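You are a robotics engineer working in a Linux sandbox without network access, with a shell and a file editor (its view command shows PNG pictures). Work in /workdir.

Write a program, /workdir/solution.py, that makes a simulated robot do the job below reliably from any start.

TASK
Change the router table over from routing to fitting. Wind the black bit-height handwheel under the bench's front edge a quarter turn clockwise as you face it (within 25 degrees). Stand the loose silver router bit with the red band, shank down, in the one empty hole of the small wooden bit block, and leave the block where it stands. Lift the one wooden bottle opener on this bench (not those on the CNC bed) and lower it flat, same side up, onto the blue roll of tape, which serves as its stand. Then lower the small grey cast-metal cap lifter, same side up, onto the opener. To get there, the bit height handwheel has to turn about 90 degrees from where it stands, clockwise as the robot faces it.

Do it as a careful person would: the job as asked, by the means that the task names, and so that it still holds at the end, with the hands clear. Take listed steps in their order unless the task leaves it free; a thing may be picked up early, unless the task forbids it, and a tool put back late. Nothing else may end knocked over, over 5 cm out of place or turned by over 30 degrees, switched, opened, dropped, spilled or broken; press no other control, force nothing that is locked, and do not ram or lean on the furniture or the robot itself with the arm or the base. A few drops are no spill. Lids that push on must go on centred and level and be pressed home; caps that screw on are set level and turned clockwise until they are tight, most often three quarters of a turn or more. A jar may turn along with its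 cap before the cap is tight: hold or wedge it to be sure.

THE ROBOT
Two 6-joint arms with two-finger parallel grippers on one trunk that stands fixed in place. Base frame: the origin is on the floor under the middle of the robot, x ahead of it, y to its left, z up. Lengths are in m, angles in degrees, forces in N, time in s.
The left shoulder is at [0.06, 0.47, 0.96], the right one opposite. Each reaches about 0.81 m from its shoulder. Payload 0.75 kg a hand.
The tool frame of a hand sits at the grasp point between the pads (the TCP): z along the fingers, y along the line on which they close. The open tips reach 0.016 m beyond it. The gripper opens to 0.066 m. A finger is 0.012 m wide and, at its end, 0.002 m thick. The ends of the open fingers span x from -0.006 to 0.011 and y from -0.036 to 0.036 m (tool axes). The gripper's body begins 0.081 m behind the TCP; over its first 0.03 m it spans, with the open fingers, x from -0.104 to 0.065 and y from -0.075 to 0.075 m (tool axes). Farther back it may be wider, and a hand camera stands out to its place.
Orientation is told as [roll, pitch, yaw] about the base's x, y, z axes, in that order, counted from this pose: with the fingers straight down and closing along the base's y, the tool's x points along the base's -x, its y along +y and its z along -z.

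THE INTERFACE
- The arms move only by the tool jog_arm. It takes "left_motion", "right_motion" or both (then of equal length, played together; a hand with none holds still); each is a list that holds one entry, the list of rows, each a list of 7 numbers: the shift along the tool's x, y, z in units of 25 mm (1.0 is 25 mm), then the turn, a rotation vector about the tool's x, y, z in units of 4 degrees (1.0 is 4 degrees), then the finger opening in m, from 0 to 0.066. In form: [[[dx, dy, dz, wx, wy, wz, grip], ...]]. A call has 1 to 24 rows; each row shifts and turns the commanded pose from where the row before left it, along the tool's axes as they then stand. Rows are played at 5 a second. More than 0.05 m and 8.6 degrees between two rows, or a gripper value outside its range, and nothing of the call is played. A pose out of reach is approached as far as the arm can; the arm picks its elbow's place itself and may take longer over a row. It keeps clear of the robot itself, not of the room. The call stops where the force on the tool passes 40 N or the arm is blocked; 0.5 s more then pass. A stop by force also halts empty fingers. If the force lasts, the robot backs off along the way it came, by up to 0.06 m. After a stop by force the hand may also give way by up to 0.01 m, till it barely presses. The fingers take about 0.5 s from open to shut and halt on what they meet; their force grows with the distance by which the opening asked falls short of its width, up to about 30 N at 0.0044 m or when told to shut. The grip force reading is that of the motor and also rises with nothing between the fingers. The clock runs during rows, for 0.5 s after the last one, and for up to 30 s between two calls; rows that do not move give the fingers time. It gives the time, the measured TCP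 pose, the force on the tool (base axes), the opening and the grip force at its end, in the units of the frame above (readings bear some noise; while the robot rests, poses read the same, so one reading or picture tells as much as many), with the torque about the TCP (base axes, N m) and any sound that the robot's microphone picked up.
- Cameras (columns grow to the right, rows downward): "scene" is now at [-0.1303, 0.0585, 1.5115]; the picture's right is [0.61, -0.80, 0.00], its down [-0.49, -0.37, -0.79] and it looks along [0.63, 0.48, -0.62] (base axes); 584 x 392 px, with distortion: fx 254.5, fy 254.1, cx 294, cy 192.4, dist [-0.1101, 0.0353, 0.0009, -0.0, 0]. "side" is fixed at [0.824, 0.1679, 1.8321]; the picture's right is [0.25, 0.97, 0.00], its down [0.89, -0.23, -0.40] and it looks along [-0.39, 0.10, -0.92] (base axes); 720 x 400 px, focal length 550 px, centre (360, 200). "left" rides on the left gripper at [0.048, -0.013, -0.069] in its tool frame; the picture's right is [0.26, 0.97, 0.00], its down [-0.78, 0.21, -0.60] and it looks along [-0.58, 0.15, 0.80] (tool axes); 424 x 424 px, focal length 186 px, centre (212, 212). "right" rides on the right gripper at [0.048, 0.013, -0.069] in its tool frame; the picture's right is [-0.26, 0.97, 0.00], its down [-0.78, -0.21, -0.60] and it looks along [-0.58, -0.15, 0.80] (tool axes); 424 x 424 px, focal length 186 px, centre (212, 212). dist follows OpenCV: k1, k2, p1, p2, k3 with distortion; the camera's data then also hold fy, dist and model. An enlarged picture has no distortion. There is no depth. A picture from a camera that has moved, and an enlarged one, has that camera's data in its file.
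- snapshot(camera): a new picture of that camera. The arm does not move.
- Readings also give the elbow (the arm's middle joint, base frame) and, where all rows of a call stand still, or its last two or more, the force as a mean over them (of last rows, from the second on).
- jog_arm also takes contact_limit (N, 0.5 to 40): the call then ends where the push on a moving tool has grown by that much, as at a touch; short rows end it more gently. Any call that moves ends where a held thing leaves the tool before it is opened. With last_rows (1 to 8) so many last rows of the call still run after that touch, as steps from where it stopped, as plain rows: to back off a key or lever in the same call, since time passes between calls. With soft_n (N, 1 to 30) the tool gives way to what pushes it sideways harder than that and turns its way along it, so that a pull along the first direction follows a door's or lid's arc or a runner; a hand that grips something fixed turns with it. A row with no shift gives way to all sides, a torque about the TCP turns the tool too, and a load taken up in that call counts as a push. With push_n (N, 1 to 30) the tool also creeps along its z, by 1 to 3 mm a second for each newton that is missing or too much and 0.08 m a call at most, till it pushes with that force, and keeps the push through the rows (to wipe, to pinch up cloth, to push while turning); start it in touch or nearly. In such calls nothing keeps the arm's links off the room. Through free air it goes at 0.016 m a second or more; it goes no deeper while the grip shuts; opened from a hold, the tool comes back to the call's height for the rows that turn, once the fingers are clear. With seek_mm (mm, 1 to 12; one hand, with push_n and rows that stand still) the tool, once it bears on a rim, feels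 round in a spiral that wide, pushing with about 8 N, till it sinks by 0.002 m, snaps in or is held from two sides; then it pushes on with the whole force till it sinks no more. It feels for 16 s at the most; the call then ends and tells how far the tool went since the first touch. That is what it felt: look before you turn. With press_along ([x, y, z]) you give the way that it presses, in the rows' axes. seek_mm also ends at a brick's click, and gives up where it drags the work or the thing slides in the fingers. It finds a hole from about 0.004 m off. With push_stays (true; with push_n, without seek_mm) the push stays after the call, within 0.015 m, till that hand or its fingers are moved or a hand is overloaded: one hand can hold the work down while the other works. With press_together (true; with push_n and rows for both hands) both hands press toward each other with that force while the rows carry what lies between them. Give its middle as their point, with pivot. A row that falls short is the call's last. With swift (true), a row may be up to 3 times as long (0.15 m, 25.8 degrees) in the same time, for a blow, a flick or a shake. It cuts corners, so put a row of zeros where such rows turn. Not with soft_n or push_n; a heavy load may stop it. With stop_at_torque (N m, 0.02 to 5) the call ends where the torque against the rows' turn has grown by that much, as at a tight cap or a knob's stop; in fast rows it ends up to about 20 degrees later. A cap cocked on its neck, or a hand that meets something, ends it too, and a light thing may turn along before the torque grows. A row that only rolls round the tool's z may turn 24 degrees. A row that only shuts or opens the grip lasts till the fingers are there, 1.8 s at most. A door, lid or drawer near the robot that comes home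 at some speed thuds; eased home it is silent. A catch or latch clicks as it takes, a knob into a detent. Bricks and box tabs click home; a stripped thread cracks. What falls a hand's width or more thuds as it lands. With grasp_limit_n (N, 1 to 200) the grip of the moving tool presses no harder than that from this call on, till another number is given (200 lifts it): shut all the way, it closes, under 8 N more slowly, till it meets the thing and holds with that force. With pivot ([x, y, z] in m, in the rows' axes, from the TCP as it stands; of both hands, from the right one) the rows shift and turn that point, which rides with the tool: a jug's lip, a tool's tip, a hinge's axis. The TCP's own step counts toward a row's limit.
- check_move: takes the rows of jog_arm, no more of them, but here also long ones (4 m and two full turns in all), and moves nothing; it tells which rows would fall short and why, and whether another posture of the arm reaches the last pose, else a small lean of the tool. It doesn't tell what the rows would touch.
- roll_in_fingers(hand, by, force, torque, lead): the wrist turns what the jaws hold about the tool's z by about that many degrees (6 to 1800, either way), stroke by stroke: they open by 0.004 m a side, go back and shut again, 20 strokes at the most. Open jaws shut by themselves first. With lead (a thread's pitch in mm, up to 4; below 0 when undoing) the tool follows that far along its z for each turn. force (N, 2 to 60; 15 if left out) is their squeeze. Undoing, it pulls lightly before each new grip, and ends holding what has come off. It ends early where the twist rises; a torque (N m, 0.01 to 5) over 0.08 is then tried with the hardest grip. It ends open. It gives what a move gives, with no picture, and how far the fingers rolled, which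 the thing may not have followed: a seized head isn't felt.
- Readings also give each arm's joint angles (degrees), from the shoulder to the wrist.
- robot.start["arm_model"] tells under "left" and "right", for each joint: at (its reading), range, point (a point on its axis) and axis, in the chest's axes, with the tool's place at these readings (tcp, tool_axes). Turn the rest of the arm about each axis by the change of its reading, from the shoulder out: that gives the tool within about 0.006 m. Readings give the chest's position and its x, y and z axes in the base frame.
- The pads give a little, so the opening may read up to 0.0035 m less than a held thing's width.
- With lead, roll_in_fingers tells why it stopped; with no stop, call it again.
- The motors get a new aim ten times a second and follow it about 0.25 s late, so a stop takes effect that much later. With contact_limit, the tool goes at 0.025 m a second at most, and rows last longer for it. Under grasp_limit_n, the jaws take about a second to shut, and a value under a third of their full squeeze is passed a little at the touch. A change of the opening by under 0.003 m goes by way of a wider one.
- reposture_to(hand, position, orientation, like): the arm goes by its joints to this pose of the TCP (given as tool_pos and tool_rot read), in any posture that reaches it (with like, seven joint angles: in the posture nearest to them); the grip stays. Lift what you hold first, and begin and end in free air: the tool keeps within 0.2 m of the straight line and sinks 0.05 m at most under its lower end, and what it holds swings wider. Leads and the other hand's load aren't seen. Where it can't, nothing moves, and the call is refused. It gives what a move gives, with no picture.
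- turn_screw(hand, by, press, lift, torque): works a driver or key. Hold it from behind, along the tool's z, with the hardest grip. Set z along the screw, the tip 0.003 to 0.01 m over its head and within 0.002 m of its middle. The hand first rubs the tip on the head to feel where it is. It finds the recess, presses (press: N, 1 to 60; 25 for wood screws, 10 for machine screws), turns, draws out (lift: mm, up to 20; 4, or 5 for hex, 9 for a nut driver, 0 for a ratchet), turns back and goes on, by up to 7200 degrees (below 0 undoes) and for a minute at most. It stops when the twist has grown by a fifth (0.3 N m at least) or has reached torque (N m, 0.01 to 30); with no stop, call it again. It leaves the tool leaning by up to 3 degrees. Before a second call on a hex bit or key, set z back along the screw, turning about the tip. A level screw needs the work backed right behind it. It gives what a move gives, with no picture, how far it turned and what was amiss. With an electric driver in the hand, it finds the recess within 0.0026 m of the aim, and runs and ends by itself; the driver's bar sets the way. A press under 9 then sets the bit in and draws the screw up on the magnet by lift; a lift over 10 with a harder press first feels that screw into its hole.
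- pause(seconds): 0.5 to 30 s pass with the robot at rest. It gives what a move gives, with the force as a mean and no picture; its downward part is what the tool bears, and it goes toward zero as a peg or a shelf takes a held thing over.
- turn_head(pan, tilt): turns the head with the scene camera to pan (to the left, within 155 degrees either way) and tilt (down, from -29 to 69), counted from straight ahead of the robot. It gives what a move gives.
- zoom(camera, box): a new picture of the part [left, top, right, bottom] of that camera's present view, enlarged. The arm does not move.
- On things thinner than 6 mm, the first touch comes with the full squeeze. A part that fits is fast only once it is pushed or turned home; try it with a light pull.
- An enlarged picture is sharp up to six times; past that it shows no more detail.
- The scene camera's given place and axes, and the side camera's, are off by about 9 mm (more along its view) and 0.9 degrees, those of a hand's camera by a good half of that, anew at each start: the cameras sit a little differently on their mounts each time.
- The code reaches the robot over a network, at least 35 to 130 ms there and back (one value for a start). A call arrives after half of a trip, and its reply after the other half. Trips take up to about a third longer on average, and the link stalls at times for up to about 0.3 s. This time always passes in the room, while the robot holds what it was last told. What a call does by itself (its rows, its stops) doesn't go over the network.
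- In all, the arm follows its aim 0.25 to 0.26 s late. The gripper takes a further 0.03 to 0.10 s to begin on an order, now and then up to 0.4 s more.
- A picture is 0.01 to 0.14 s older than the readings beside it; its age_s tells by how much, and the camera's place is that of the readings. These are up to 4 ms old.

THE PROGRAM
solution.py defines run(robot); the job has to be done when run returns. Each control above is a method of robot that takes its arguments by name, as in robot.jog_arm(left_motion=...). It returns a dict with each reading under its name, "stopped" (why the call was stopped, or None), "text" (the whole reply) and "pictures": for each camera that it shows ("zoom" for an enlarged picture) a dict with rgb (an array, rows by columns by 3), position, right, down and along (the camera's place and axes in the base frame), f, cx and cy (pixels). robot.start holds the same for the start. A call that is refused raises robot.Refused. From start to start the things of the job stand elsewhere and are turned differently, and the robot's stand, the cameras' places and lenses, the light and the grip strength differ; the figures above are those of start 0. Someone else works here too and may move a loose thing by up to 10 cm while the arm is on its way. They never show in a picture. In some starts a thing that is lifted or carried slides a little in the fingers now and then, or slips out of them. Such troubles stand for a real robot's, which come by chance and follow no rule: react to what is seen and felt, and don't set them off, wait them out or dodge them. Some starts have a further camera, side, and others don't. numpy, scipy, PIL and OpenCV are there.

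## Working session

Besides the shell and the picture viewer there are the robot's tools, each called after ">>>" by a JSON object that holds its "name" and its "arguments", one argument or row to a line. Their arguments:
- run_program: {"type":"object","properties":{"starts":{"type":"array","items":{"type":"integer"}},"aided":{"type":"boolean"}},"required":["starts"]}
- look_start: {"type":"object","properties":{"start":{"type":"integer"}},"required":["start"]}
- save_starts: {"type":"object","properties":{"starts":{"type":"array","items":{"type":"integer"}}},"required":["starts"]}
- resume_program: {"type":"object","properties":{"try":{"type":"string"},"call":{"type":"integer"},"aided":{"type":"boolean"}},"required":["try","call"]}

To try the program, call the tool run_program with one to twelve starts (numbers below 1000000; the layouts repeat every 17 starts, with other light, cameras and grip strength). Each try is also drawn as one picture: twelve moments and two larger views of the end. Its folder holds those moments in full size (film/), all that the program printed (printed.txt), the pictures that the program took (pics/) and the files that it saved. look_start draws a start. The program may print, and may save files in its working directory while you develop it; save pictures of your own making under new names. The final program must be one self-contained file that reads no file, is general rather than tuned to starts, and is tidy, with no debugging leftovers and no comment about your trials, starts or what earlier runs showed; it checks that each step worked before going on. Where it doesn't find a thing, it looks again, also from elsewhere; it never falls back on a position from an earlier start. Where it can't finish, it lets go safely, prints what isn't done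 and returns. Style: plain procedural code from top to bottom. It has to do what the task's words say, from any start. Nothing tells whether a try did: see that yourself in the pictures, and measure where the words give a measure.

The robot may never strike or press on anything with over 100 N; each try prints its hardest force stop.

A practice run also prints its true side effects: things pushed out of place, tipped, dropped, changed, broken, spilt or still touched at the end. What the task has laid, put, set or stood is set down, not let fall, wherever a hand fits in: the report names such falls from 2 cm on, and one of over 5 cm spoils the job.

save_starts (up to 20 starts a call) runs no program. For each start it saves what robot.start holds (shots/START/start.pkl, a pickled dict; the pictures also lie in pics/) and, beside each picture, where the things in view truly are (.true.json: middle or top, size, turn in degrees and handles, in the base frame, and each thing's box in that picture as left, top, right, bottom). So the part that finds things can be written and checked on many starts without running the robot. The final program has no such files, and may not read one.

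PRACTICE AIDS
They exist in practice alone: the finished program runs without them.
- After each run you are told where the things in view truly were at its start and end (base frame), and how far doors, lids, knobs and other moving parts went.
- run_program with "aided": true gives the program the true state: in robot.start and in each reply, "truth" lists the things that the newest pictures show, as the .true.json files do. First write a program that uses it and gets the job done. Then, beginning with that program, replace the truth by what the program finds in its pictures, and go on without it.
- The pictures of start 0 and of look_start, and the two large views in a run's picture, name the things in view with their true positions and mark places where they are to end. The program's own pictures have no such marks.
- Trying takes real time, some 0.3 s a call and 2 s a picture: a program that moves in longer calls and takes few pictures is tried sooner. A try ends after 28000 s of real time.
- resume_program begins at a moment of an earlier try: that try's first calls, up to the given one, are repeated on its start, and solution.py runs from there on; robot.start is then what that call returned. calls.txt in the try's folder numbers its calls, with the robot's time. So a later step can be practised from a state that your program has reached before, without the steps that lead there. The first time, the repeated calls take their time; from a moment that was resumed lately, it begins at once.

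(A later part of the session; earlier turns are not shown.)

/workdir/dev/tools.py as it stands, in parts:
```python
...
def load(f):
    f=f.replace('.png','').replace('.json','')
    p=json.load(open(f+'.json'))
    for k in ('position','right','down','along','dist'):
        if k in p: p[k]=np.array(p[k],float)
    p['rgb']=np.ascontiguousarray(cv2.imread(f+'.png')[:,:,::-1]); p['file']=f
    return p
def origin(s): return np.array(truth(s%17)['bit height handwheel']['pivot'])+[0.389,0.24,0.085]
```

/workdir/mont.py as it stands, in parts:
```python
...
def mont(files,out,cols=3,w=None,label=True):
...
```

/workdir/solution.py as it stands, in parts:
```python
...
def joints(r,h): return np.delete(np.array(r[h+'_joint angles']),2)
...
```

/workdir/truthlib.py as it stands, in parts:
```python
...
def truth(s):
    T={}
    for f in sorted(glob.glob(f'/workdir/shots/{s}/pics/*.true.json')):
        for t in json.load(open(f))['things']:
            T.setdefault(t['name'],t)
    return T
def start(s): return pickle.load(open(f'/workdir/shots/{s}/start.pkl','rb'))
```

```bash
cd /workdir; cat truthlib.py mont.py dev/tools.py dev/b1.py dev/h1.py dev/f1.py
```

```text
import json,glob,pickle,numpy as np
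def truth(s):
    T={}
    for f in sorted(glob.glob(f'/workdir/shots/{s}/pics/*.true.json')):
        for t in json.load(open(f))['things']:
            T.setdefault(t['name'],t)
    return T
def start(s): return pickle.load(open(f'/workdir/shots/{s}/start.pkl','rb'))
import sys,cv2,numpy as np,os
def mont(files,out,cols=3,w=None,label=True):
    ims=[cv2.imread(f) if isinstance(f,str) else f for f in files]
    W=w or max(i.shape[1] for i in ims)
    ims=[cv2.resize(i,(W,int(i.shape[0]*W/i.shape[1])),interpolation=cv2.INTER_AREA if W<i.shape[1] else cv2.INTER_CUBIC) for i in ims]
    H=max(i.shape[0] for i in ims)
    rows=(len(ims)+cols-1)//cols
    M=np.zeros((rows*H,cols*W,3),np.uint8)
    for k,i in enumerate(ims):
        i=i.copy()
        if label and isinstance(files[k],str):
            t=files[k].replace('runs/','').replace('pics/','').replace('.png','')
            cv2.putText(i,t,(3,14),0,0.45,(0,0,0),3);cv2.putText(i,t,(3,14),0,0.45,(0,255,255),1)
        M[k//cols*H:k//cols*H+i.shape[0],k%cols*W:k%cols*W+W]=i
    cv2.imwrite(out,M)
if __name__=='__main__':
    mont(sys.argv[4:],sys.argv[1],int(sys.argv[2]),int(sys.argv[3]) or None)
import sys,json,glob,os
sys.path.insert(0,'/workdir'); sys.path.insert(0,'/workdir/dev')
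import numpy as np, cv2
from truthlib import truth,start
from mont import mont
np.set_printoptions(precision=4,suppress=True,linewidth=160)
def load(f):
    f=f.replace('.png','').replace('.json','')
    p=json.load(open(f+'.json'))
    for k in ('position','right','down','along','dist'):
        if k in p: p[k]=np.array(p[k],float)
    p['rgb']=np.ascontiguousarray(cv2.imread(f+'.png')[:,:,::-1]); p['file']=f
    return p
def origin(s): return np.array(truth(s%17)['bit height handwheel']['pivot'])+[0.389,0.24,0.085]
from tools import *
from vis import *
names='front side t0 t1 px0 px1 py edge'.split()
g0=np.array([-0.336,0.411,-0.155,-0.125,-0.11,0.11,0.1475,-0.415])
def bench(g):
    fr,sd,t0,t1,p0,p1,py,ed=g
    L=[([(fr,-.4,0),(fr,.4,0)],LINE,80),
       ([(-.33,sd,0),(-.16,sd,0)],LINE,20),([(-.33,-sd,0),(-.16,-sd,0)],LINE,20),([(-.12,sd,0),(.1,sd,0)],LINE,20),([(-.12,-sd,0),(.1,-sd,0)],LINE,20),
       ([(t0,.7,0),(t0,-.7,0)],DARK,120),([(t1,-.7,0),(t1,.7,0)],DARK,120),
       ([(p0,.13,0),(p0,-.13,0)],DARK,25),([(-.09,-py,0),(.09,-py,0)],DARK,25),([(.09,py,0),(-.09,py,0)],DARK,25),
       ([(ed,-.7,0),(ed,.7,0)],DARK,80)]
    S=[segs(c,-n) for c,k,n in L]
    return np.concatenate(S),np.concatenate([[k]*n for c,k,n in L])
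if __name__=='__main__':
  views=[];grp=[];Os=[]
  for s in (2,3,8,16):
    for rng in (range(12,18),range(25,31)):
        for i in rng:
            f=f'runs/004_start{s}/pics/{i:03d}_zoom'
            if os.path.exists(f+'.json'): views.append(as_view(load(f))); grp.append(len(Os))
        Os.append(origin(s))
  xs=[]
  for gi,O in enumerate(Os):
    vs=[v for v,g in zip(views,grp) if g==gi]
    def model(x):
        P,k=bench(np.r_[x[6],g0[1],x[7:]]); return [(project(nudged(v,x),P+O),k) for v in vs]
    d={}
    x,q,C=fit(vs,model,np.r_[np.zeros(6),g0[0],g0[2:]],[.006]*3+[.01]*3+[.002,1e-6]+[.002]*5,reaches=(40,25,15,8,4,3,2,2),dbg=d)
    print(len(vs),round(q,2),x[:3]*1e3,np.degrees(x[3:6]),x[6:]*1e3,np.std(d['res'][d['ok']]))
    if gi==1: mont([draw(v,F,1) for v,F in zip(vs,d['F'])],'v/a.png',2)
from b1 import *
import pickle,kin
g0=np.array([-0.3365,0.4112,-0.154,-0.1243,-0.1121,0.1121,0.1486,-0.415])
P,K=bench(g0)
if __name__=='__main__':
 out={}
 for s in (2,3,14):
    O=origin(s); log=pickle.load(open(f'runs/006_start{s}/log.pkl','rb')); ims=[]
    for h in ('right','left'):
        L=[e for e in log if e['h']==h and e['kind']=='pose']
        m=np.percentile([e['hand']['rgb'].mean(2) for e in L],90,axis=0)<80
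        hid=cv2.dilate(m.astype(np.uint8),np.ones((7,7),np.uint8))
        for e in L:
            v=as_view(e['hand']); v['hidden']=hid
            def model(x):
                w=nudged(v,x); return [(project(w,P+O),np.where((P[:,0]+O-w['pos'])@w['R'][:,2]>0.03,K,-1))]
            sg=[.008]*3+[.04]*3
            x=search(v,model,np.zeros(6),sg); d={}
            x,q,C=fit([v],model,np.zeros(6),sg,x=x,reaches=(5,3,2,2,2),dbg=d,noise=.3)
            w=nudged(v,x); p,R=kin.pose(e['r'],h)
            dp=w['pos']+rmat(x[3:])@(p-v['pos'])-p
            print(s,h,'%.2f'%q,d['ok'].sum(),np.round(kin.joints(e['r'],h)),'tcp',np.round(dp*1e3,1),'rot',np.round(np.degrees(x[3:]),1),'tool',np.round(np.degrees(R.T@x[3:]),1),'sd',np.round(np.sqrt(np.diag(C))[:3]*1e3,1))
            out.setdefault((s,h),[]).append(dict(q=kin.joints(e['r'],h),p=p,R=R,cp=v['pos'],cR=v['R'],tp=w['pos'],tR=w['R'],C=C,qual=q,r={k:v for k,v in e['r'].items() if k not in('pictures','truth')}))
            ims.append(draw(v,d['F'][0],1))
    if s==3: mont(ims[:10]+ims[26:36],'v/a.png',5,400)
 pickle.dump(out,open('dev/hand.pkl','wb'))
from tools import *
from vis import *
import pickle,kin
MOUNT={'right':(np.array([.0477,.0125,-.069]),rmat([-0.4484,-0.583,1.7588])),'left':(np.array([.0477,-.0125,-.069]),rmat([-0.5442,-0.4186,1.264]))}
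def tool_view(p,r,h):
    v=as_view(p); return {**v,'pos':MOUNT[h][0],'R':MOUNT[h][1]}
g0=np.array([0.0075,-0.0025,0.0,0.016,0.0015,0.36,0.36,0.08,0.36])
gs=np.array([.002,.002,.002,.002,.001,.1,.1,.05,.1])
def fingers(g,w):
    xa,xb,y0,z,t,sa,sb,sy,so=g; S=[];K=[]
    A=np.array([xa,w/2+y0,z]);B=np.array([xb,w/2+y0,z]);C=A+[0,t,0]
    do=np.array([sa,so,-1]);di=np.array([-sb,sy,-1])
    E=np.concatenate([segs([C+do*.03,C+do*.001],-25),segs([A-[.001,0,0],B+[.001,0,0]],-8),segs([B+di*.001,B+di*.05],-35)])
    return np.concatenate([E,E*[1,-1,1]]),np.r_[[DARK]*len(E),[LIGHT]*len(E)]
if __name__=='__main__':
  cams=[]
  for s in (2,3,14):
    log=pickle.load(open(f'runs/006_start{s}/log.pkl','rb'))
    for h in ('right','left'):
        L=[e for e in log if e['h']==h and e['kind']=='eye'][:2]
        cams.append([(tool_view(e[k],e['r'],h),e['r'][h+'_grip_width']) for e in L for k in ('hand','hz')])
        print(h,cams[-1][0][0]['pos'],rvec(cams[-1][0][0]['R']),[w for v,w in cams[-1]])
  for s in range(20):
    r=start(s)
    for h in ('right','left'): cams.append([(tool_view(r['pictures'][h],r,h),r[h+'_grip_width'])])
  for k in (0,1): print('mount',np.mean([c[0][0]['pos'] for c in cams[k::2]],0)*1e3,np.mean([rvec(c[0][0]['R']) for c in cams[k::2]],0))
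  sg=[.004]*3+[.006]*3; X=[];good=[]
  for c in cams:
    def model(x): return [(project(nudged(v,x),fingers(g0,w)[0]),fingers(g0,w)[1]) for v,w in c]
    x=search(c[0][0],lambda x:model(x)[:1],np.zeros(6),[.005]*3+[.02]*3,reach=60)
    x,q,C=fit([v for v,w in c],model,np.zeros(6),sg,x=x,reaches=(12,8,5))
    X.append(x)
  cams=cams[:6]+cams[6:]; n=len(cams)
  def model(x,idx): 
    return [(project(nudged(v,x[9+6*i:15+6*i]),F[0]),F[1]) for i,j in enumerate(idx) for v,w in cams[j] for F in [fingers(x[:9],w)]]
  idx=range(6); d={}; vs=[v for j in idx for v,w in cams[j]]
  x,q,C=fit(vs,lambda x:model(x,idx),np.r_[g0,np.zeros(36)],np.r_[gs,sg*6],x=np.r_[g0,np.ravel(X[:6])],reaches=(15,10,8,5,3,2,2),dbg=d,noise=.5)
  print(q,x[:9],np.sqrt(np.diag(C))[:9]); print(x[9:].reshape(-1,6)*[1e3,1e3,1e3,57.3,57.3,57.3]); print(np.median(abs(d['res'][d['ok']])))
  mont([drawres(v,F,1,20) for v,F in list(zip(vs,d['F']))[:16]],'v/a.png',4)
  pickle.dump(x,open('dev/eye.pkl','wb')); g1=x[:9]; Y=[]
  for c in cams[6:]:
    def model(x): return [(project(nudged(v,x),fingers(g1,w)[0]),fingers(g1,w)[1]) for v,w in c]
    x=search(c[0][0],model,np.zeros(6),[.005]*3+[.01]*3,reach=60)
    x,q,C=fit([v for v,w in c],model,np.zeros(6),[.005]*3+[.02]*3,x=x,noise=.5); Y.append(np.r_[x*[1e3,1e3,1e3,57.3,57.3,57.3],q])
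  Y=np.array(Y); print(np.round(Y[:,6],2))
  for k in (0,1): Z=Y[k::2]; Z=Z[Z[:,6]>.6]; print(len(Z),Z.mean(0),Z.std(0))
```

View /workdir/start0/pics/000_scene.png

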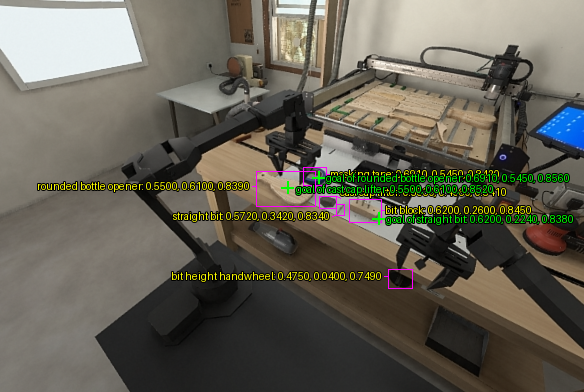

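```bash
cd /workdir; python3 mont.py v/a.png 3 600 runs/004_start3/pics/0{06,07,08,09,10,11}_zoom.png; python3 - <<'E'
from truthlib import *
import numpy as np
np.set_printoptions(precision=3,suppress=True,linewidth=200)
T=truth(0)
for k,v in T.items(): print(k,{a:b for a,b in v.items() if a not in('name','box')})
E
```

```text
bit height handwheel {'centre': [0.475, 0.04, 0.749], 'handles': [[0.446, 0.04, 0.773]], 'moves': 'turns', 'axis': [1.0, 0.0, 0.0], 'pivot': [0.486, 0.04, 0.745], 'now': -0.0, 'shut_open': [0.0, 360.0]}
straight bit {'centre': [0.572, 0.342, 0.834], 'size': [0.01, 0.01, 0.064], 'yaw': 90.0, 'tilt': 88, 'foot_top_z': [0.827, 0.842]}
fourth bit hole {'top': [0.62, 0.224, 0.838], 'size': [0.008, 0.008], 'yaw': 0.0}
rounded bottle opener {'centre': [0.55, 0.61, 0.839], 'size': [0.28, 0.146, 0.019], 'yaw': -90.0, 'tilt': 0, 'foot_top_z': [0.83, 0.849]}
masking tape {'centre': [0.691, 0.545, 0.842], 'size': [0.112, 0.112, 0.025], 'yaw': -90.0, 'tilt': 0, 'foot_top_z': [0.83, 0.855]}
cast cap lifter {'centre': [0.583, 0.406, 0.841], 'size': [0.068, 0.066, 0.023], 'yaw': 103.0, 'tilt': 0, 'foot_top_z': [0.83, 0.853]}
end mill {'centre': [0.62, 0.296, 0.871], 'size': [0.006, 0.006, 0.066], 'yaw': 0.0, 'tilt': 0, 'foot_top_z': [0.838, 0.904]}
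v-groove bit {'centre': [0.62, 0.272, 0.869], 'size': [0.013, 0.013, 0.063], 'yaw': 0.0, 'tilt': 0, 'foot_top_z': [0.838, 0.901]}
ball-nose bit {'centre': [0.62, 0.248, 0.871], 'size': [0.006, 0.006, 0.066], 'yaw': 0.0, 'tilt': 0, 'foot_top_z': [0.838, 0.904]}
bit block {'centre': [0.62, 0.26, 0.845], 'size': [0.11, 0.044, 0.03], 'yaw': -90.0, 'tilt': 0, 'foot_top_z': [0.83, 0.86]}
```

View /workdir/v/a.png

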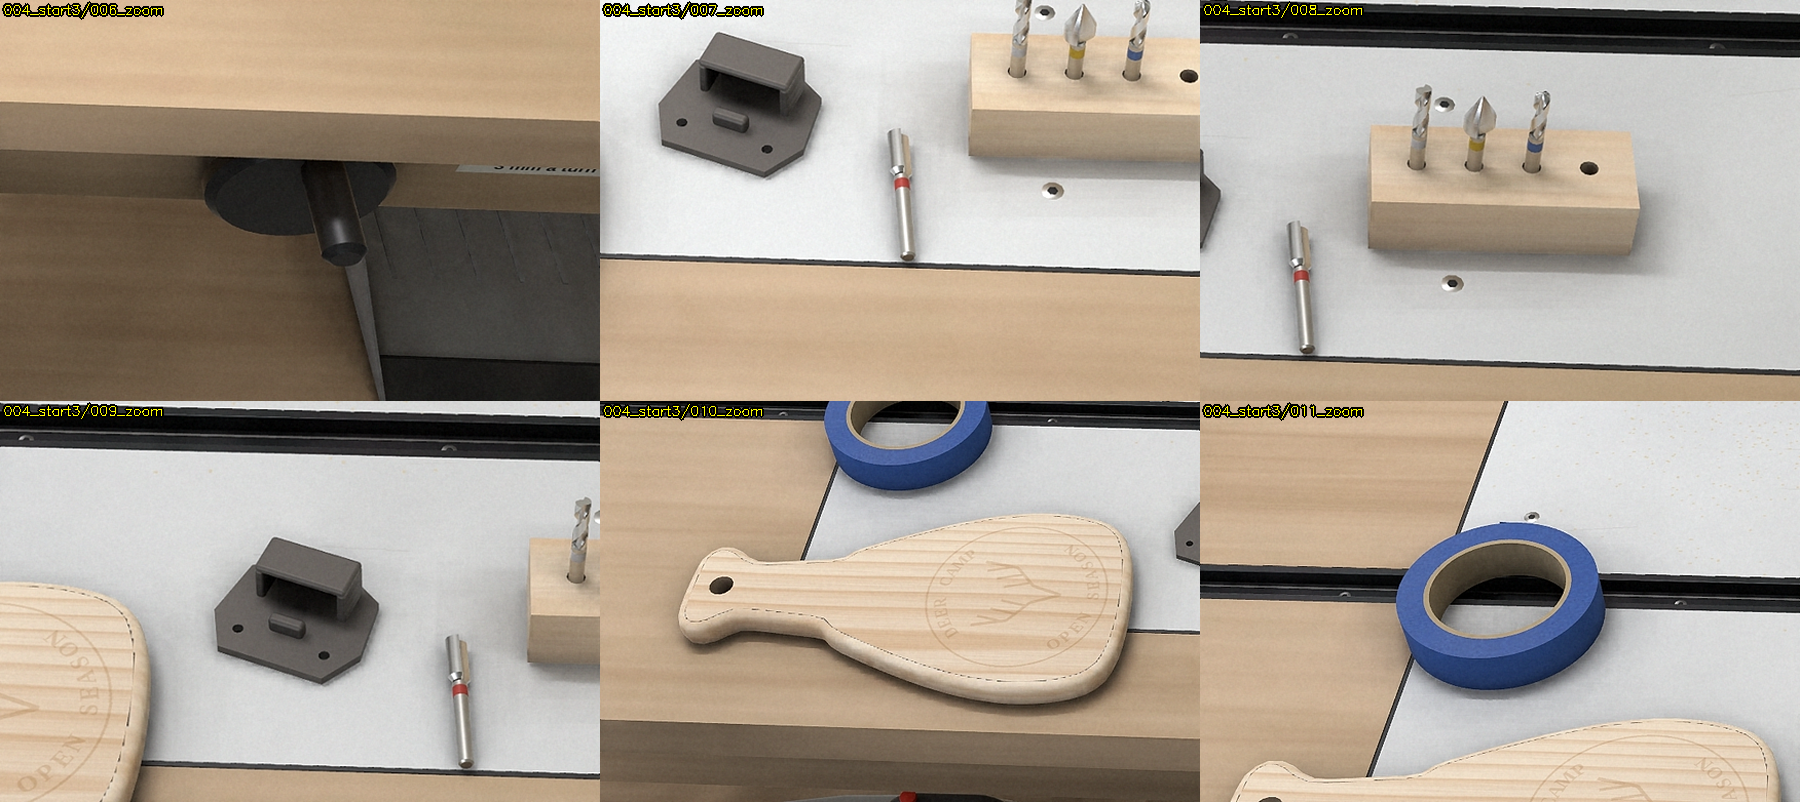

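```bash
cd /workdir; python3 - <<'E'
import sys; sys.path.insert(0,'dev')
from tools import *
np.set_printoptions(precision=3,suppress=True,linewidth=200)
for s in range(17):
    T=truth(s);O=origin(s)
    def f(n):
        if n not in T: return '-'
        t=T[n]; return '%s %4.0f'%(np.round(np.array(t['centre'][:2])-O[:2],3),t['yaw'])
    r=start(s)
    print(s,O[:2],'bit',f('straight bit'),'blk',f('bit block'),'op',f('rounded bottle opener'),'tape',f('masking tape'),'lif',f('cast cap lifter'),r['head pan, tilt'])
    print('      L',r['left_tool_pos'],r['left_tool_rot'],'R',r['right_tool_pos'],r['right_tool_rot'])
E
cat dev/h6.py
```

```text
0 [0.875 0.28 ] bit [-0.303  0.062]   90 blk [-0.255 -0.02 ]  -90 op [-0.325  0.33 ]  -90 tape [-0.184  0.265]  -90 lif [-0.292  0.126]  103 [37.3, 38.0]
      L [0.3182, 0.3908, 1.1198] [0.1, 0.5, -0.1] R [0.2903, 0.0133, 1.0248] [-0.3, 0.1, 0.0]
1 [0.875 0.08 ] bit [-0.303  0.063]   90 blk [-0.255 -0.02 ]  -90 op [-0.325  0.33 ]  -90 tape [-0.184  0.265]  -90 lif [-0.206  0.095]  -30 [6.5, 37.7]
      L [0.2928, 0.2005, 1.1415] [0.5, 0.4, 0.0] R [0.3469, -0.0714, 1.0223] [-0.8, 0.5, 0.0]
2 [ 0.825 -0.07 ] bit [-0.303  0.062]   90 blk [-0.255 -0.02 ]  -90 op [-0.339  0.351]   85 tape [-0.184  0.26 ]    3 lif [-0.308  0.152]  169 [12.7, 54.1]
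      L [0.269, 0.1079, 1.0747] [0.6, 0.4, -0.1] R [0.3179, -0.1562, 1.0252] [-0.4, 0.2, 0.0]
3 [ 0.725 -0.07 ] bit [-0.303  0.063]   90 blk [-0.255 -0.02 ]  -90 op [-0.325  0.33 ]  -90 tape [-0.165  0.365]  101 lif [-0.253  0.132] -110 [11.5, 58.7]
      L [0.3206, 0.1505, 1.0238] [0.6, 0.3, 0.0] R [0.3288, -0.1311, 1.0238] [-0.5, 0.5, 0.1]
4 [0.825 0.03 ] bit [-0.303  0.063]   90 blk [-0.255 -0.02 ]  -90 op [-0.325  0.33 ]  -90 tape [-0.164  0.241]  -92 lif [-0.197  0.127]  175 [6.1, 41.3]
      L [0.3094, 0.1731, 1.0919] [0.5, 0.4, 0.0] R [0.3408, -0.0953, 1.0228] [-0.6, 0.5, 0.0]
5 [ 0.725 -0.07 ] bit [-0.303  0.063]   90 blk [-0.255 -0.02 ]  -90 op [-0.344  0.376]  -90 tape [-0.167  0.29 ]  171 lif [-0.349  0.129]  176 [4.6, 51.0]
      L [0.3237, 0.1447, 1.0243] [0.5, 0.4, 0.0] R [0.2659, -0.116, 1.0791] [-0.4, 0.2, 0.1]
6 [0.725 0.03 ] bit [-0.303  0.063]   90 blk [-0.255 -0.02 ]  -90 op [-0.325  0.33 ]  -90 tape [-0.184  0.265]  -90 lif [-0.184  0.124]   29 [14.6, 44.8]
      L [0.3287, 0.2589, 1.1107] [0.4, 0.5, -0.1] R [0.2868, -0.0448, 1.0557] [-0.7, 0.3, 0.0]
7 [0.725 0.03 ] bit [-0.303  0.063]   90 blk [-0.255 -0.02 ]  -90 op [-0.325  0.33 ]  -90 tape [-0.166  0.312]    9 lif [-0.185  0.143]  -57 [23.3, 61.3]
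      L [0.309, 0.2829, 1.1016] [0.3, 0.3, -0.1] R [0.3519, -0.0397, 1.0226] [-0.7, 0.5, 0.0]
8 [0.825 0.03 ] bit [-0.303  0.062]   90 blk [-0.255 -0.02 ]  -90 op [-0.299  0.442] -178 tape [-0.184  0.265]  -90 lif [-0.286  0.13 ]  -98 [7.1, 54.4]
      L [0.4082, 0.3678, 1.0789] [0.2, 0.4, 0.0] R [0.3536, -0.0236, 1.022] [-0.7, 0.4, 0.1]
9 [ 0.925 -0.57 ] bit [-0.303  0.062]   90 blk - op [-0.254  0.42 ]    2 tape [-0.305  0.267]    6 lif [-0.191  0.137]  103 [-21.8, 47.2]
      L [0.3963, 0.4704, 1.0723] [0.0, 0.6, 0.0] R [0.3017, -0.4387, 1.076] [-0.2, 0.3, 0.0]
10 [ 0.825 -0.07 ] bit [-0.303  0.063]   90 blk [-0.255 -0.02 ]  -90 op [-0.355  0.338]   93 tape [-0.176  0.358]   53 lif [-0.211  0.16 ] -174 [0.3, 46.2]
      L [0.3294, 0.1297, 1.0242] [0.5, 0.4, -0.1] R [0.3318, -0.123, 1.0247] [-0.3, 0.4, 0.2]
11 [0.925 0.23 ] bit [-0.303  0.062]   90 blk - op [-0.361  0.339]   89 tape [-0.188  0.334]   10 lif [-0.28   0.135] -160 [21.2, 42.8]
      L [0.3325, 0.4503, 1.1213] [0.1, 0.4, -0.1] R [0.2896, 0.0097, 1.0218] [-0.8, 0.4, 0.1]
12 [ 0.825 -0.07 ] bit [-0.303  0.063]   90 blk [-0.255 -0.02 ]  -90 op [-0.325  0.33 ]  -90 tape [-0.184  0.265]  -90 lif [-0.212  0.122]   -3 [14.4, 49.1]
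      L [0.317, 0.158, 1.0502] [0.4, 0.4, 0.0] R [0.27, -0.1061, 1.0779] [-0.6, 0.3, 0.0]
13 [ 0.725 -0.27 ] bit [-0.303  0.063]   90 blk [-0.255 -0.02 ]  -90 op [-0.3    0.457]  179 tape [-0.184  0.265]  -90 lif [-0.209  0.124] -171 [-13.4, 56.6]
      L [0.2897, 0.0062, 1.0213] [0.8, 0.5, -0.2] R [0.3163, -0.3421, 1.1171] [-0.3, 0.4, 0.1]
14 [ 0.775 -0.02 ] bit [-0.303  0.063]   90 blk [-0.255 -0.02 ]  -90 op [-0.333  0.358]  -89 tape [-0.184  0.265]  -90 lif [-0.189  0.116]   69 [14.9, 51.3]
      L [0.3131, 0.1662, 1.086] [0.5, 0.4, -0.1] R [0.2841, -0.059, 1.0617] [-0.7, 0.3, 0.0]
15 [0.825 0.03 ] bit [-0.303  0.062]   90 blk [-0.255 -0.02 ]  -90 op [-0.325  0.33 ]  -90 tape [-0.166  0.295]  -83 lif [-0.273  0.131]   94 [-0.1, 40.7]
      L [0.3474, 0.2338, 1.0707] [0.3, 0.5, -0.1] R [0.2799, -0.0768, 1.0831] [-0.7, 0.3, 0.0]
16 [ 0.675 -0.02 ] bit [-0.303  0.063]   90 blk [-0.255 -0.02 ]  -90 op [-0.325  0.33 ]  -90 tape [-0.184  0.265]  -90 lif [-0.3    0.134]  179 [1.5, 50.9]
      L [0.3104, 0.1712, 1.1068] [0.5, 0.4, 0.0] R [0.3489, -0.0589, 1.0225] [-0.6, 0.5, 0.2]
from h2 import *
D=pickle.load(open('dev/hand2.pkl','rb'))
for (s,h),L in D.items():
    L=[e for e in L if e['qual']>.6]
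    E=np.array([np.r_[(e['Tp']-e['Rp'])*1e3,np.degrees(rvec(e['TR']@e['RR'].T))] for e in L]); print(s,h,'err',np.round(np.median(E,0),1),np.round(E.std(0),1))
    for mode in ('J','JM','Jt','JtM','JT','JTM','JtMg','JTMg','Jtg','JP','JPM','JPt','JPtM'):
        X=[];Y=[];W=[]
        for e in L:
            A,Pt,tau=axes(h,e['q']); q=np.radians(e['q'])
            J=np.array([np.r_[np.cross(A[j],e['Rp']-Pt[j]),A[j]] for j in range(6)]).T
            Z=np.zeros((3,3)); cols=[J]
            if 't' in mode: cols.append(np.eye(6)[:,:3])
            if 'T' in mode: cols.append(np.block([[np.eye(3),np.cross(np.eye(3),e['Rp']-SHOULDER[h]).T],[Z,np.eye(3)]]))
            if 'P' in mode: cols.append(np.eye(6)[:,3:])
            if 'M' in mode: cols.append(np.block([[e['R'],Z],[Z,e['R']]])[:,:5])
            if 'g' in mode: cols.append((J*tau)[:,1:5])
            G=np.eye(6); G[:3,3:]=np.cross(np.eye(3),e['Tp']-e['tp']).T
            X.append(np.hstack(cols)); Y.append(np.r_[e['Tp']-e['Rp'],rvec(e['TR']@e['RR'].T)]); W.append(np.linalg.inv(np.linalg.cholesky(G@e['C']@G.T+np.diag([.0002]*3+[.0005]*3)**2)))
        X,Y,W=map(np.array,(X,Y,W)); XX=(W@X).reshape(-1,X.shape[2]); YY=(W@Y[...,None]).ravel(); w=np.ones(len(YY))
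        for it in range(8):
            x=np.linalg.solve(XX.T@(XX*w[:,None])+np.eye(XX.shape[1])/.05**2,XX.T@(YY*w)); w=1/(1+((YY-XX@x)/3)**2)
        r=Y-X@x
        print('   ',mode.ljust(5),'%.2f'%np.median(abs(YY-XX@x)),np.round(np.median(abs(r[:,:3]),0)*1.5e3,1),np.round(np.degrees(np.median(abs(r[:,3:]),0)*1.5),2),np.round(x*1e3,1) if mode in('Jt','Jtg','JTM') else '')
```

```bash
cd /workdir; cat dev/e4.py; ls runs/006_start3/pics | head -40; cat dev/f2.py | head -40
```

```text
def run(robot):
    r=robot.start; init(robot)
    T={t['name']:t for t in r['truth']}
    O=np.array(T['bit height handwheel']['pivot'])+[0.389,0.24,0.085]
    park(robot,'left'); park(robot,'right'); aim(robot,O+[-0.25,0,0])
    sc=snap(robot,'scene'); sd=snap(robot,'side')
    for cam,p in (('scene',sc),('side',sd)):
        for y in (-0.25,0.25): zoom_at(robot,cam,p,O+[-0.17,y,0],3 if cam=='scene' else 1.8)
    rng=np.random.default_rng(1); log=[]
    for h in ('right','left'):
        s=SIGN[h]
        for g in (0.066,0.04,0.015):
            r=go(robot,h,O+[-0.24,-0.25*s,0.09 if s<0 else 0.06],rpy([0,0,60*s]),g,extra=4)
            p=snap(robot,h); log.append(dict(h=h,r=r,hand=p,hz=zoom_at(robot,h,p,pose(r,h)[0],2),kind='eye'))
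        go(robot,h,CMD[h][0]+[0,0,0.08],grip=0.066)
        n=0
        while n<26:
            P=O+[rng.uniform(-0.35,-0.12),rng.uniform(-0.35,0.1)*s,rng.uniform(0.14,0.22)]
            R=rpy([0,-rng.uniform(-25,50),s*rng.uniform(-20,80)])
            q=ik(h,P,R)
            if q is None or (q<LIM[:,0]+15).any() or (q>LIM[:,1]-15).any() or q[4]<20 or q[2]<35: continue
            n+=1
            r=go(robot,h,P,R,extra=3)
            if r['stopped']: break
            e=dict(h=h,r=r,hand=snap(robot,h),kind='pose')
            if n<=6: e['sc']=zoom_at(robot,'scene',sc,P,4); e['sd']=zoom_at(robot,'side',sd,P,4)
            log.append(e)
        park(robot,h)
    pickle.dump(log,open('log.pkl','wb'))
000_left.json
000_left.png
000_right.json
000_right.png
000_scene.json
000_scene.png
000_side.json
000_side.png
005_scene.json
005_scene.png
006_side.json
006_side.png
007_zoom.json
007_zoom.png
008_zoom.json
008_zoom.png
009_zoom.json
009_zoom.png
010_zoom.json
010_zoom.png
012_right.json
012_right.png
013_zoom.json
013_zoom.png
016_right.json
016_right.png
017_zoom.json
017_zoom.png
019_right.json
019_right.png
020_zoom.json
020_zoom.png
024_right.json
024_right.png
025_zoom.json
025_zoom.png
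026_zoom.json
026_zoom.png
028_right.json
028_right.png
from f1 import *
from h1 import P,K
D=pickle.load(open('dev/hand.pkl','rb')); X=pickle.load(open('dev/eye.pkl','rb')); g=X[:9]; X=X[9:].reshape(-1,6); i=0; ims=[]
for s in (2,3,14):
    O=origin(s); log=pickle.load(open(f'runs/006_start{s}/log.pkl','rb'))
    fs=sorted(glob.glob(f'runs/006_start{s}/pics/*zoom.png'))[:4]; cx={}
    for cam,ff in (('sc',fs[:2]),('sd',fs[2:])):
        vs=[as_view(load(f)) for f in ff]
        def model(x): return [(project(nudged(v,x),P+O),K) for v in vs]
        sg=[.006]*3+[.01]*3
        x=search(vs[0],lambda x:model(x)[:1],np.zeros(6),sg,reach=50)
        cx[cam],q,C=fit(vs,model,np.zeros(6),sg,x=x,noise=.3); print(s,cam,q,cx[cam])
    for h in ('right','left'):
        L=[e for e in log if e['h']==h and e['kind']=='pose']
        mp=MOUNT[h][0]+X[i,:3]; mR=rmat(X[i,3:])@MOUNT[h][1]; i+=1
        for e,o in zip(L,D[s,h]):
            o['TR']=o['tR']@mR.T; o['Tp']=o['tp']-o['TR']@mp
            o['RR']=o['cR']@MOUNT[h][1].T; o['Rp']=o['cp']-o['RR']@MOUNT[h][0]
        for e,o in list(zip(L,D[s,h]))[2:5]:
            for cam in ('sc','sd'):
                v=nudged(as_view(e[cam]),cx[cam]); F=fingers(g,.066)[0][:,0]@o['TR'].T+o['Tp']; uv=project(v,F); c=project(v,o['Tp'])
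                k=300/(v['f']*0.1/np.linalg.norm(o['Tp']-v['pos']))
                im=cv2.warpAffine((255*(v['rgb'][:,:,::-1]/255)**.6).astype(np.uint8),np.array([[k,0,150-k*c[0]],[0,k,150-k*c[1]]]),(300,300),flags=cv2.INTER_CUBIC)
                for u in ((uv-c)*k+150)[::2]: cv2.circle(im,tuple(np.rint(u*8).astype(int).tolist()),4,(0,255,0),-1,cv2.LINE_AA,3)
                ims.append(im)
mont(ims,'v/a.png',6); pickle.dump(D,open('dev/hand2.pkl','wb'))
```

```bash
cd /workdir; cat > dev/g1.py <<'E'
from tools import *
import pickle
ims=[]
for s in (2,3):
    log=pickle.load(open(f'runs/006_start{s}/log.pkl','rb'))
    for e in log:
        if 'sc' in e: ims.append((255*(e['sc']['rgb'][:,:,::-1]/255)**.5).astype(np.uint8))
mont(ims[:12],'v/a.png',4,480)
E
python3 dev/g1.py
```

```text
(no output)
```

View /workdir/v/a.png

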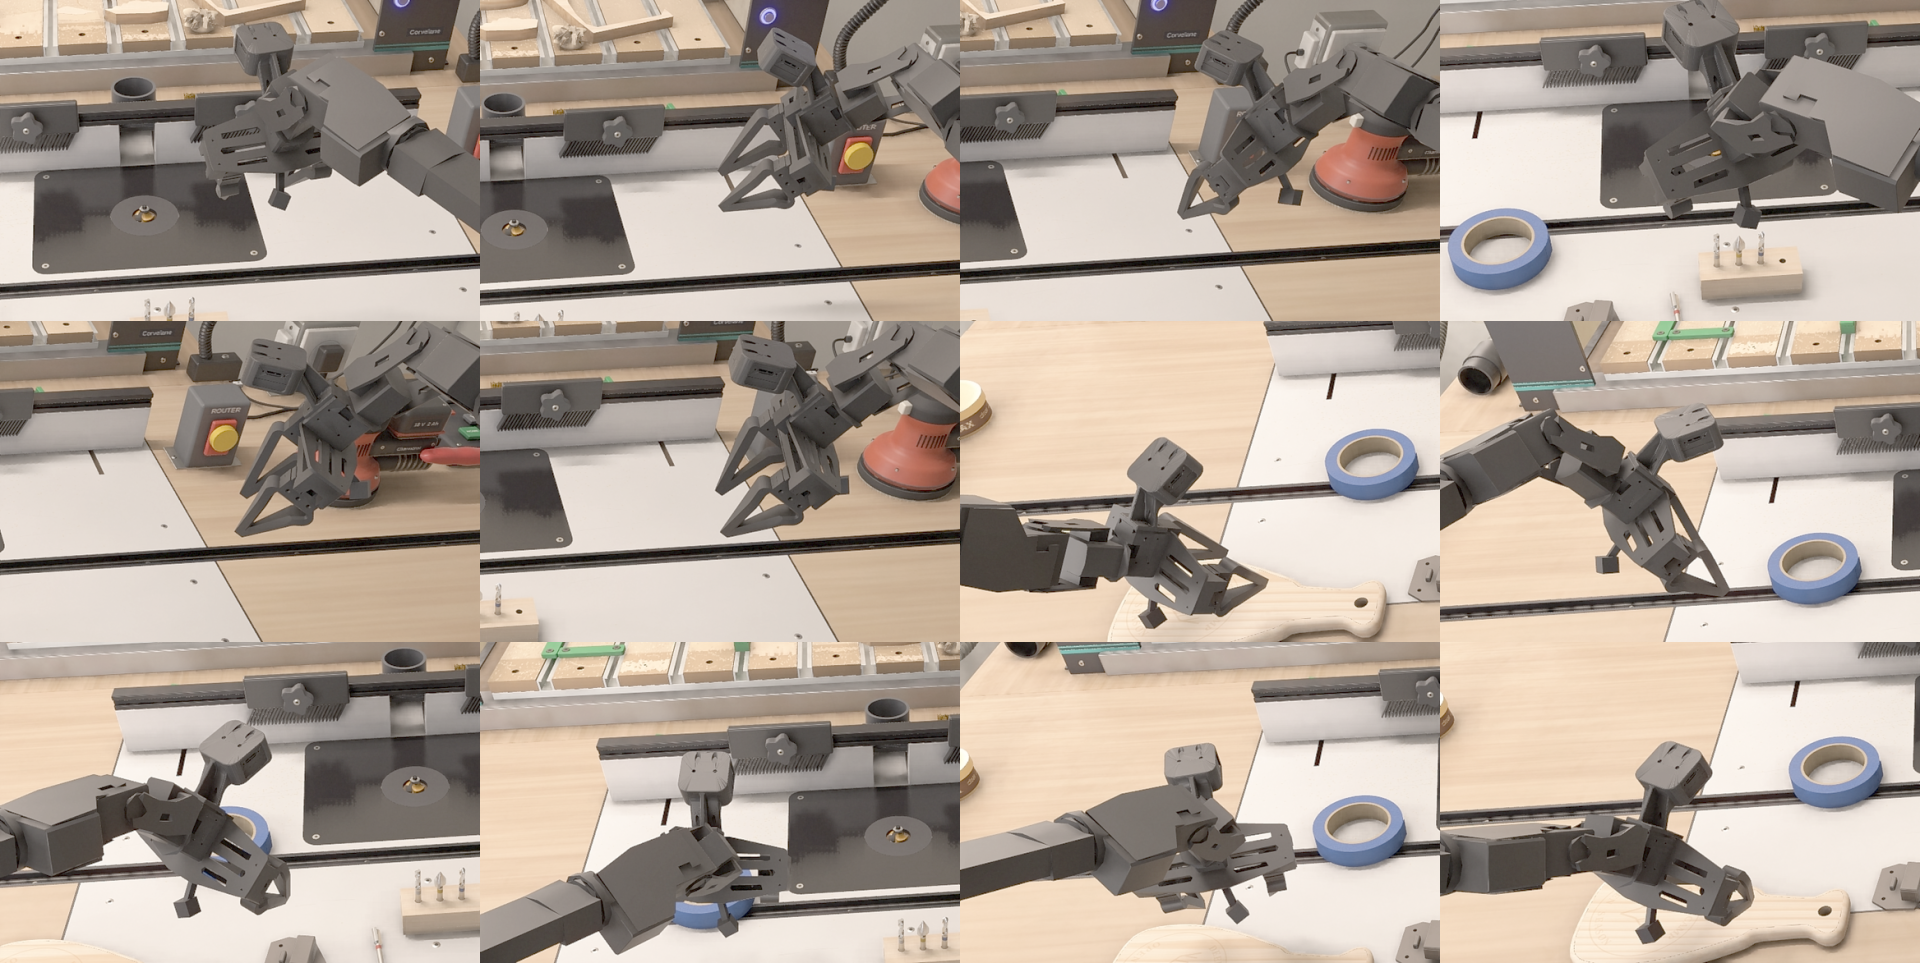

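```bash
cd /workdir; mkdir -p src; cat > src/a_geom.py <<'E'
import itertools

import cv2
import numpy as np
from scipy.ndimage import gaussian_filter1d, maximum_filter1d
from scipy.spatial.transform import Rotation

inv = np.linalg.inv
norm = np.linalg.norm
X, Y, Z = np.eye(3)


# ---------------------------------------------------------------- geometry

def rigid(place=(0, 0, 0), rotation=(0, 0, 0)):
    """A 4x4 pose from a place and a rotation vector in radians."""
    pose = np.eye(4)
    pose[:3, :3] = cv2.Rodrigues(np.array(rotation, float))[0]
    pose[:3, 3] = place
    return pose


def turn(axis, degrees):
    return rigid(rotation=axis * np.radians(degrees))


def nudged(pose, change):
    """The pose shifted by change[:3] and turned about its own origin by change[3:6]."""
    result = rigid(rotation=change[3:6]) @ pose
    result[:3, 3] = pose[:3, 3] + change[:3]
    return result


def rotation_of(pose):
    return Rotation.from_matrix(pose[:3, :3]).as_rotvec()


def carried(pose, points):
    return np.asarray(points) @ pose[:3, :3].T + pose[:3, 3]


def raised(pose, height):
    return rigid(Z * height) @ pose


def wrapped(degrees):
    return (degrees + 180) % 360 - 180


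def bearing(vector):
    return np.degrees(np.arctan2(vector[1], vector[0]))


def line(start, end, step):
    """Poses on the straight way to end; a turn counts as the arc of a 0.25 m lever."""
    change = np.r_[end[:3, 3] - start[:3, 3], rotation_of(end @ inv(start))]
    count = int(max(norm(change[:3]), 0.25 * norm(change[3:])) / step) + 1
    return [nudged(start, change * (i + 1) / count) for i in range(count)]


# ---------------------------------------------------------------- the arms

SIDE = {"left": -1, "right": 1}
SHOULDER = {"left": np.array([0.06, 0.47, 0.96]), "right": np.array([0.06, -0.47, 0.96])}
UPPER_ARM, FOREARM, HAND_LENGTH = np.array([0.0595, 0, 0.3]), 0.3, 0.1997
JOINT_LOW = np.array([-175, -104, 2, -175, -105, -175])
JOINT_HIGH = np.array([175, 70, 178, 175, 126, 175])
FINGERS_DOWN = turn(Y, 180)
# How far a joint's command runs ahead of the joint while it turns down (row 0) or up (row 1).
USUAL_LEAD = np.array([[-0.3, -1.8, -0.3, -0.3, -0.3, -0.3], [0.3, 0.3, 1.0, 0.3, 0.3, 0.3]])


def forward(hand, joints):
    side = SIDE[hand]
    elbow = rigid(SHOULDER[hand]) @ turn(Z, side * joints[0]) @ turn(Y, joints[1]) @ rigid(UPPER_ARM)
    wrist = elbow @ turn(Y, joints[2]) @ rigid(Z * FOREARM) @ turn(Z, side * joints[3])
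    return wrist @ turn(Y, joints[4]) @ turn(Z, side * joints[5]) @ rigid(Z * HAND_LENGTH)


def inverse(hand, pose):
    """Joint angles for a tool pose in the base frame; out of reach, the elbow comes out straight."""
    wrist = pose[:3, 3] - HAND_LENGTH * pose[:3, 2] - SHOULDER[hand]
    upper, crook = norm(UPPER_ARM), np.arctan2(UPPER_ARM[0], UPPER_ARM[2])
    bend = np.arccos(np.clip((wrist @ wrist - upper ** 2 - FOREARM ** 2) / (2 * upper * FOREARM), -1, 1))
    lean = np.arctan2(norm(wrist[:2]), wrist[2]) - np.arctan2(FOREARM * np.sin(bend), upper + FOREARM * np.cos(bend))
    rest = inv(turn(Z, bearing(wrist)) @ rigid(rotation=Y * (lean + bend))) @ pose
    side = SIDE[hand]
    return np.array([side * bearing(wrist), np.degrees(lean - crook), np.degrees(bend + crook),
                     side * bearing(rest[:2, 2]), np.degrees(np.arccos(np.clip(rest[2, 2], -1, 1))),
                     side * bearing([-rest[2, 0], rest[2, 1]])])


def read_joints(hand, reading):
    angles = Rotation.from_euler("xyz", reading[hand + "_tool_rot"], degrees=True)
    return inverse(hand, rigid(reading[hand + "_tool_pos"], angles.as_rotvec()) @ FINGERS_DOWN)
E
cat > dev/e5.py <<'E'
np.set_printoptions(precision=2,suppress=True,linewidth=200)
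def new_arm(robot,hand):
    q=read_joints(hand,robot.start)
    return dict(robot=robot,hand=hand,joints=q,command=q.copy(),lead=USUAL_LEAD.copy(),grip=0.066)
def tool_pose(arm): return forward(arm['hand'],arm['joints'])
def joints_for(arm,pose): return inverse(arm['hand'],pose)
def play(arm,commands,rest=1,**options):
    hand=arm['hand']; rows=[]; last=forward(hand,arm['command'])
    for c in commands:
        for pose in line(last,forward(hand,c),0.035):
            d=inv(last)@pose; rows.append([*(d[:3,3]/0.025).tolist(),*(np.degrees(rotation_of(d))/4).tolist(),arm['grip']]); last=pose
    rows+=[[0]*6+[arm['grip']]]*rest
    for i in range(0,len(rows),24):
        r=arm['robot'].jog_arm(**{hand+'_motion':[rows[i:i+24]]},**options)
        if r['stopped']: print('STOP',r['stopped']); break
    arm['command']=commands[-1]; arm['joints']=read_joints(hand,r); arm['r']=r
def follow(arm,path,rest=1,dead=0.015):
    lead=arm['command']-arm['joints']; way=np.full(6,-1); last=arm['joints']; commands=[]
    for q in path:
        way=np.where(abs(q-last)>dead*np.array([1,1,2,4,4,8]),q>last,way)
        lead=np.where(way<0,lead,arm['lead'][way,range(6)])
        if not commands: commands.append(last+lead)
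        commands.append(q+lead); last=q
    play(arm,commands,rest)
    for j in np.flatnonzero(way>=0): arm['lead'][way[j],j]=arm['command'][j]-arm['joints'][j]
def run(robot):
    arm=new_arm(robot,'right'); l=new_arm(robot,'left')
    follow(l,list(np.linspace(l['joints'],[-30,-20,100,0,100,0],20)[1:]))
    T=rigid([0.58,-0.25,0.95])@turn(Y,-50)@FINGERS_DOWN
    T0=tool_pose(arm); r=robot.reposture_to(hand='right',position=T0[:3,3].tolist(),orientation=robot.start['right_tool_rot'],like=robot.start['right_joint angles'])
    arm['joints']=read_joints('right',r); print(r['time_s'],arm['command']-arm['joints'])
    rng=np.random.default_rng(0)
    def goto(T,n,step=0.03,rest=1):
        out=[]
        for i in range(n):
            follow(arm,[joints_for(arm,p) for p in line(tool_pose(arm),T,step)],rest)
            out.append(str((tool_pose(arm)[:3,3]-T[:3,3])*1e3))
        print(' '.join(out),'dq',arm['joints']-joints_for(arm,T))
    goto(T,4); print(arm['joints'],arm['lead'])
    for k in range(10):
        T=rigid(rng.normal(size=3)*(0.004 if k<3 else 0.001))@T; goto(T,5)
        if k%3==0:
            for sec in (1,3,10):
                r=robot.pause(seconds=sec); arm['joints']=read_joints('right',r); print('  pause',sec,(tool_pose(arm)[:3,3]-T[:3,3])*1e3)
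            print(arm['lead'])
    for k in range(8):
        T=raised(T,-0.003); goto(T,1,0.002); print('      ',arm['r']['right_ft_force'])
    print(arm['lead'])
E
cat src/a_geom.py dev/e5.py > solution.py
```

```text
(no output)
```

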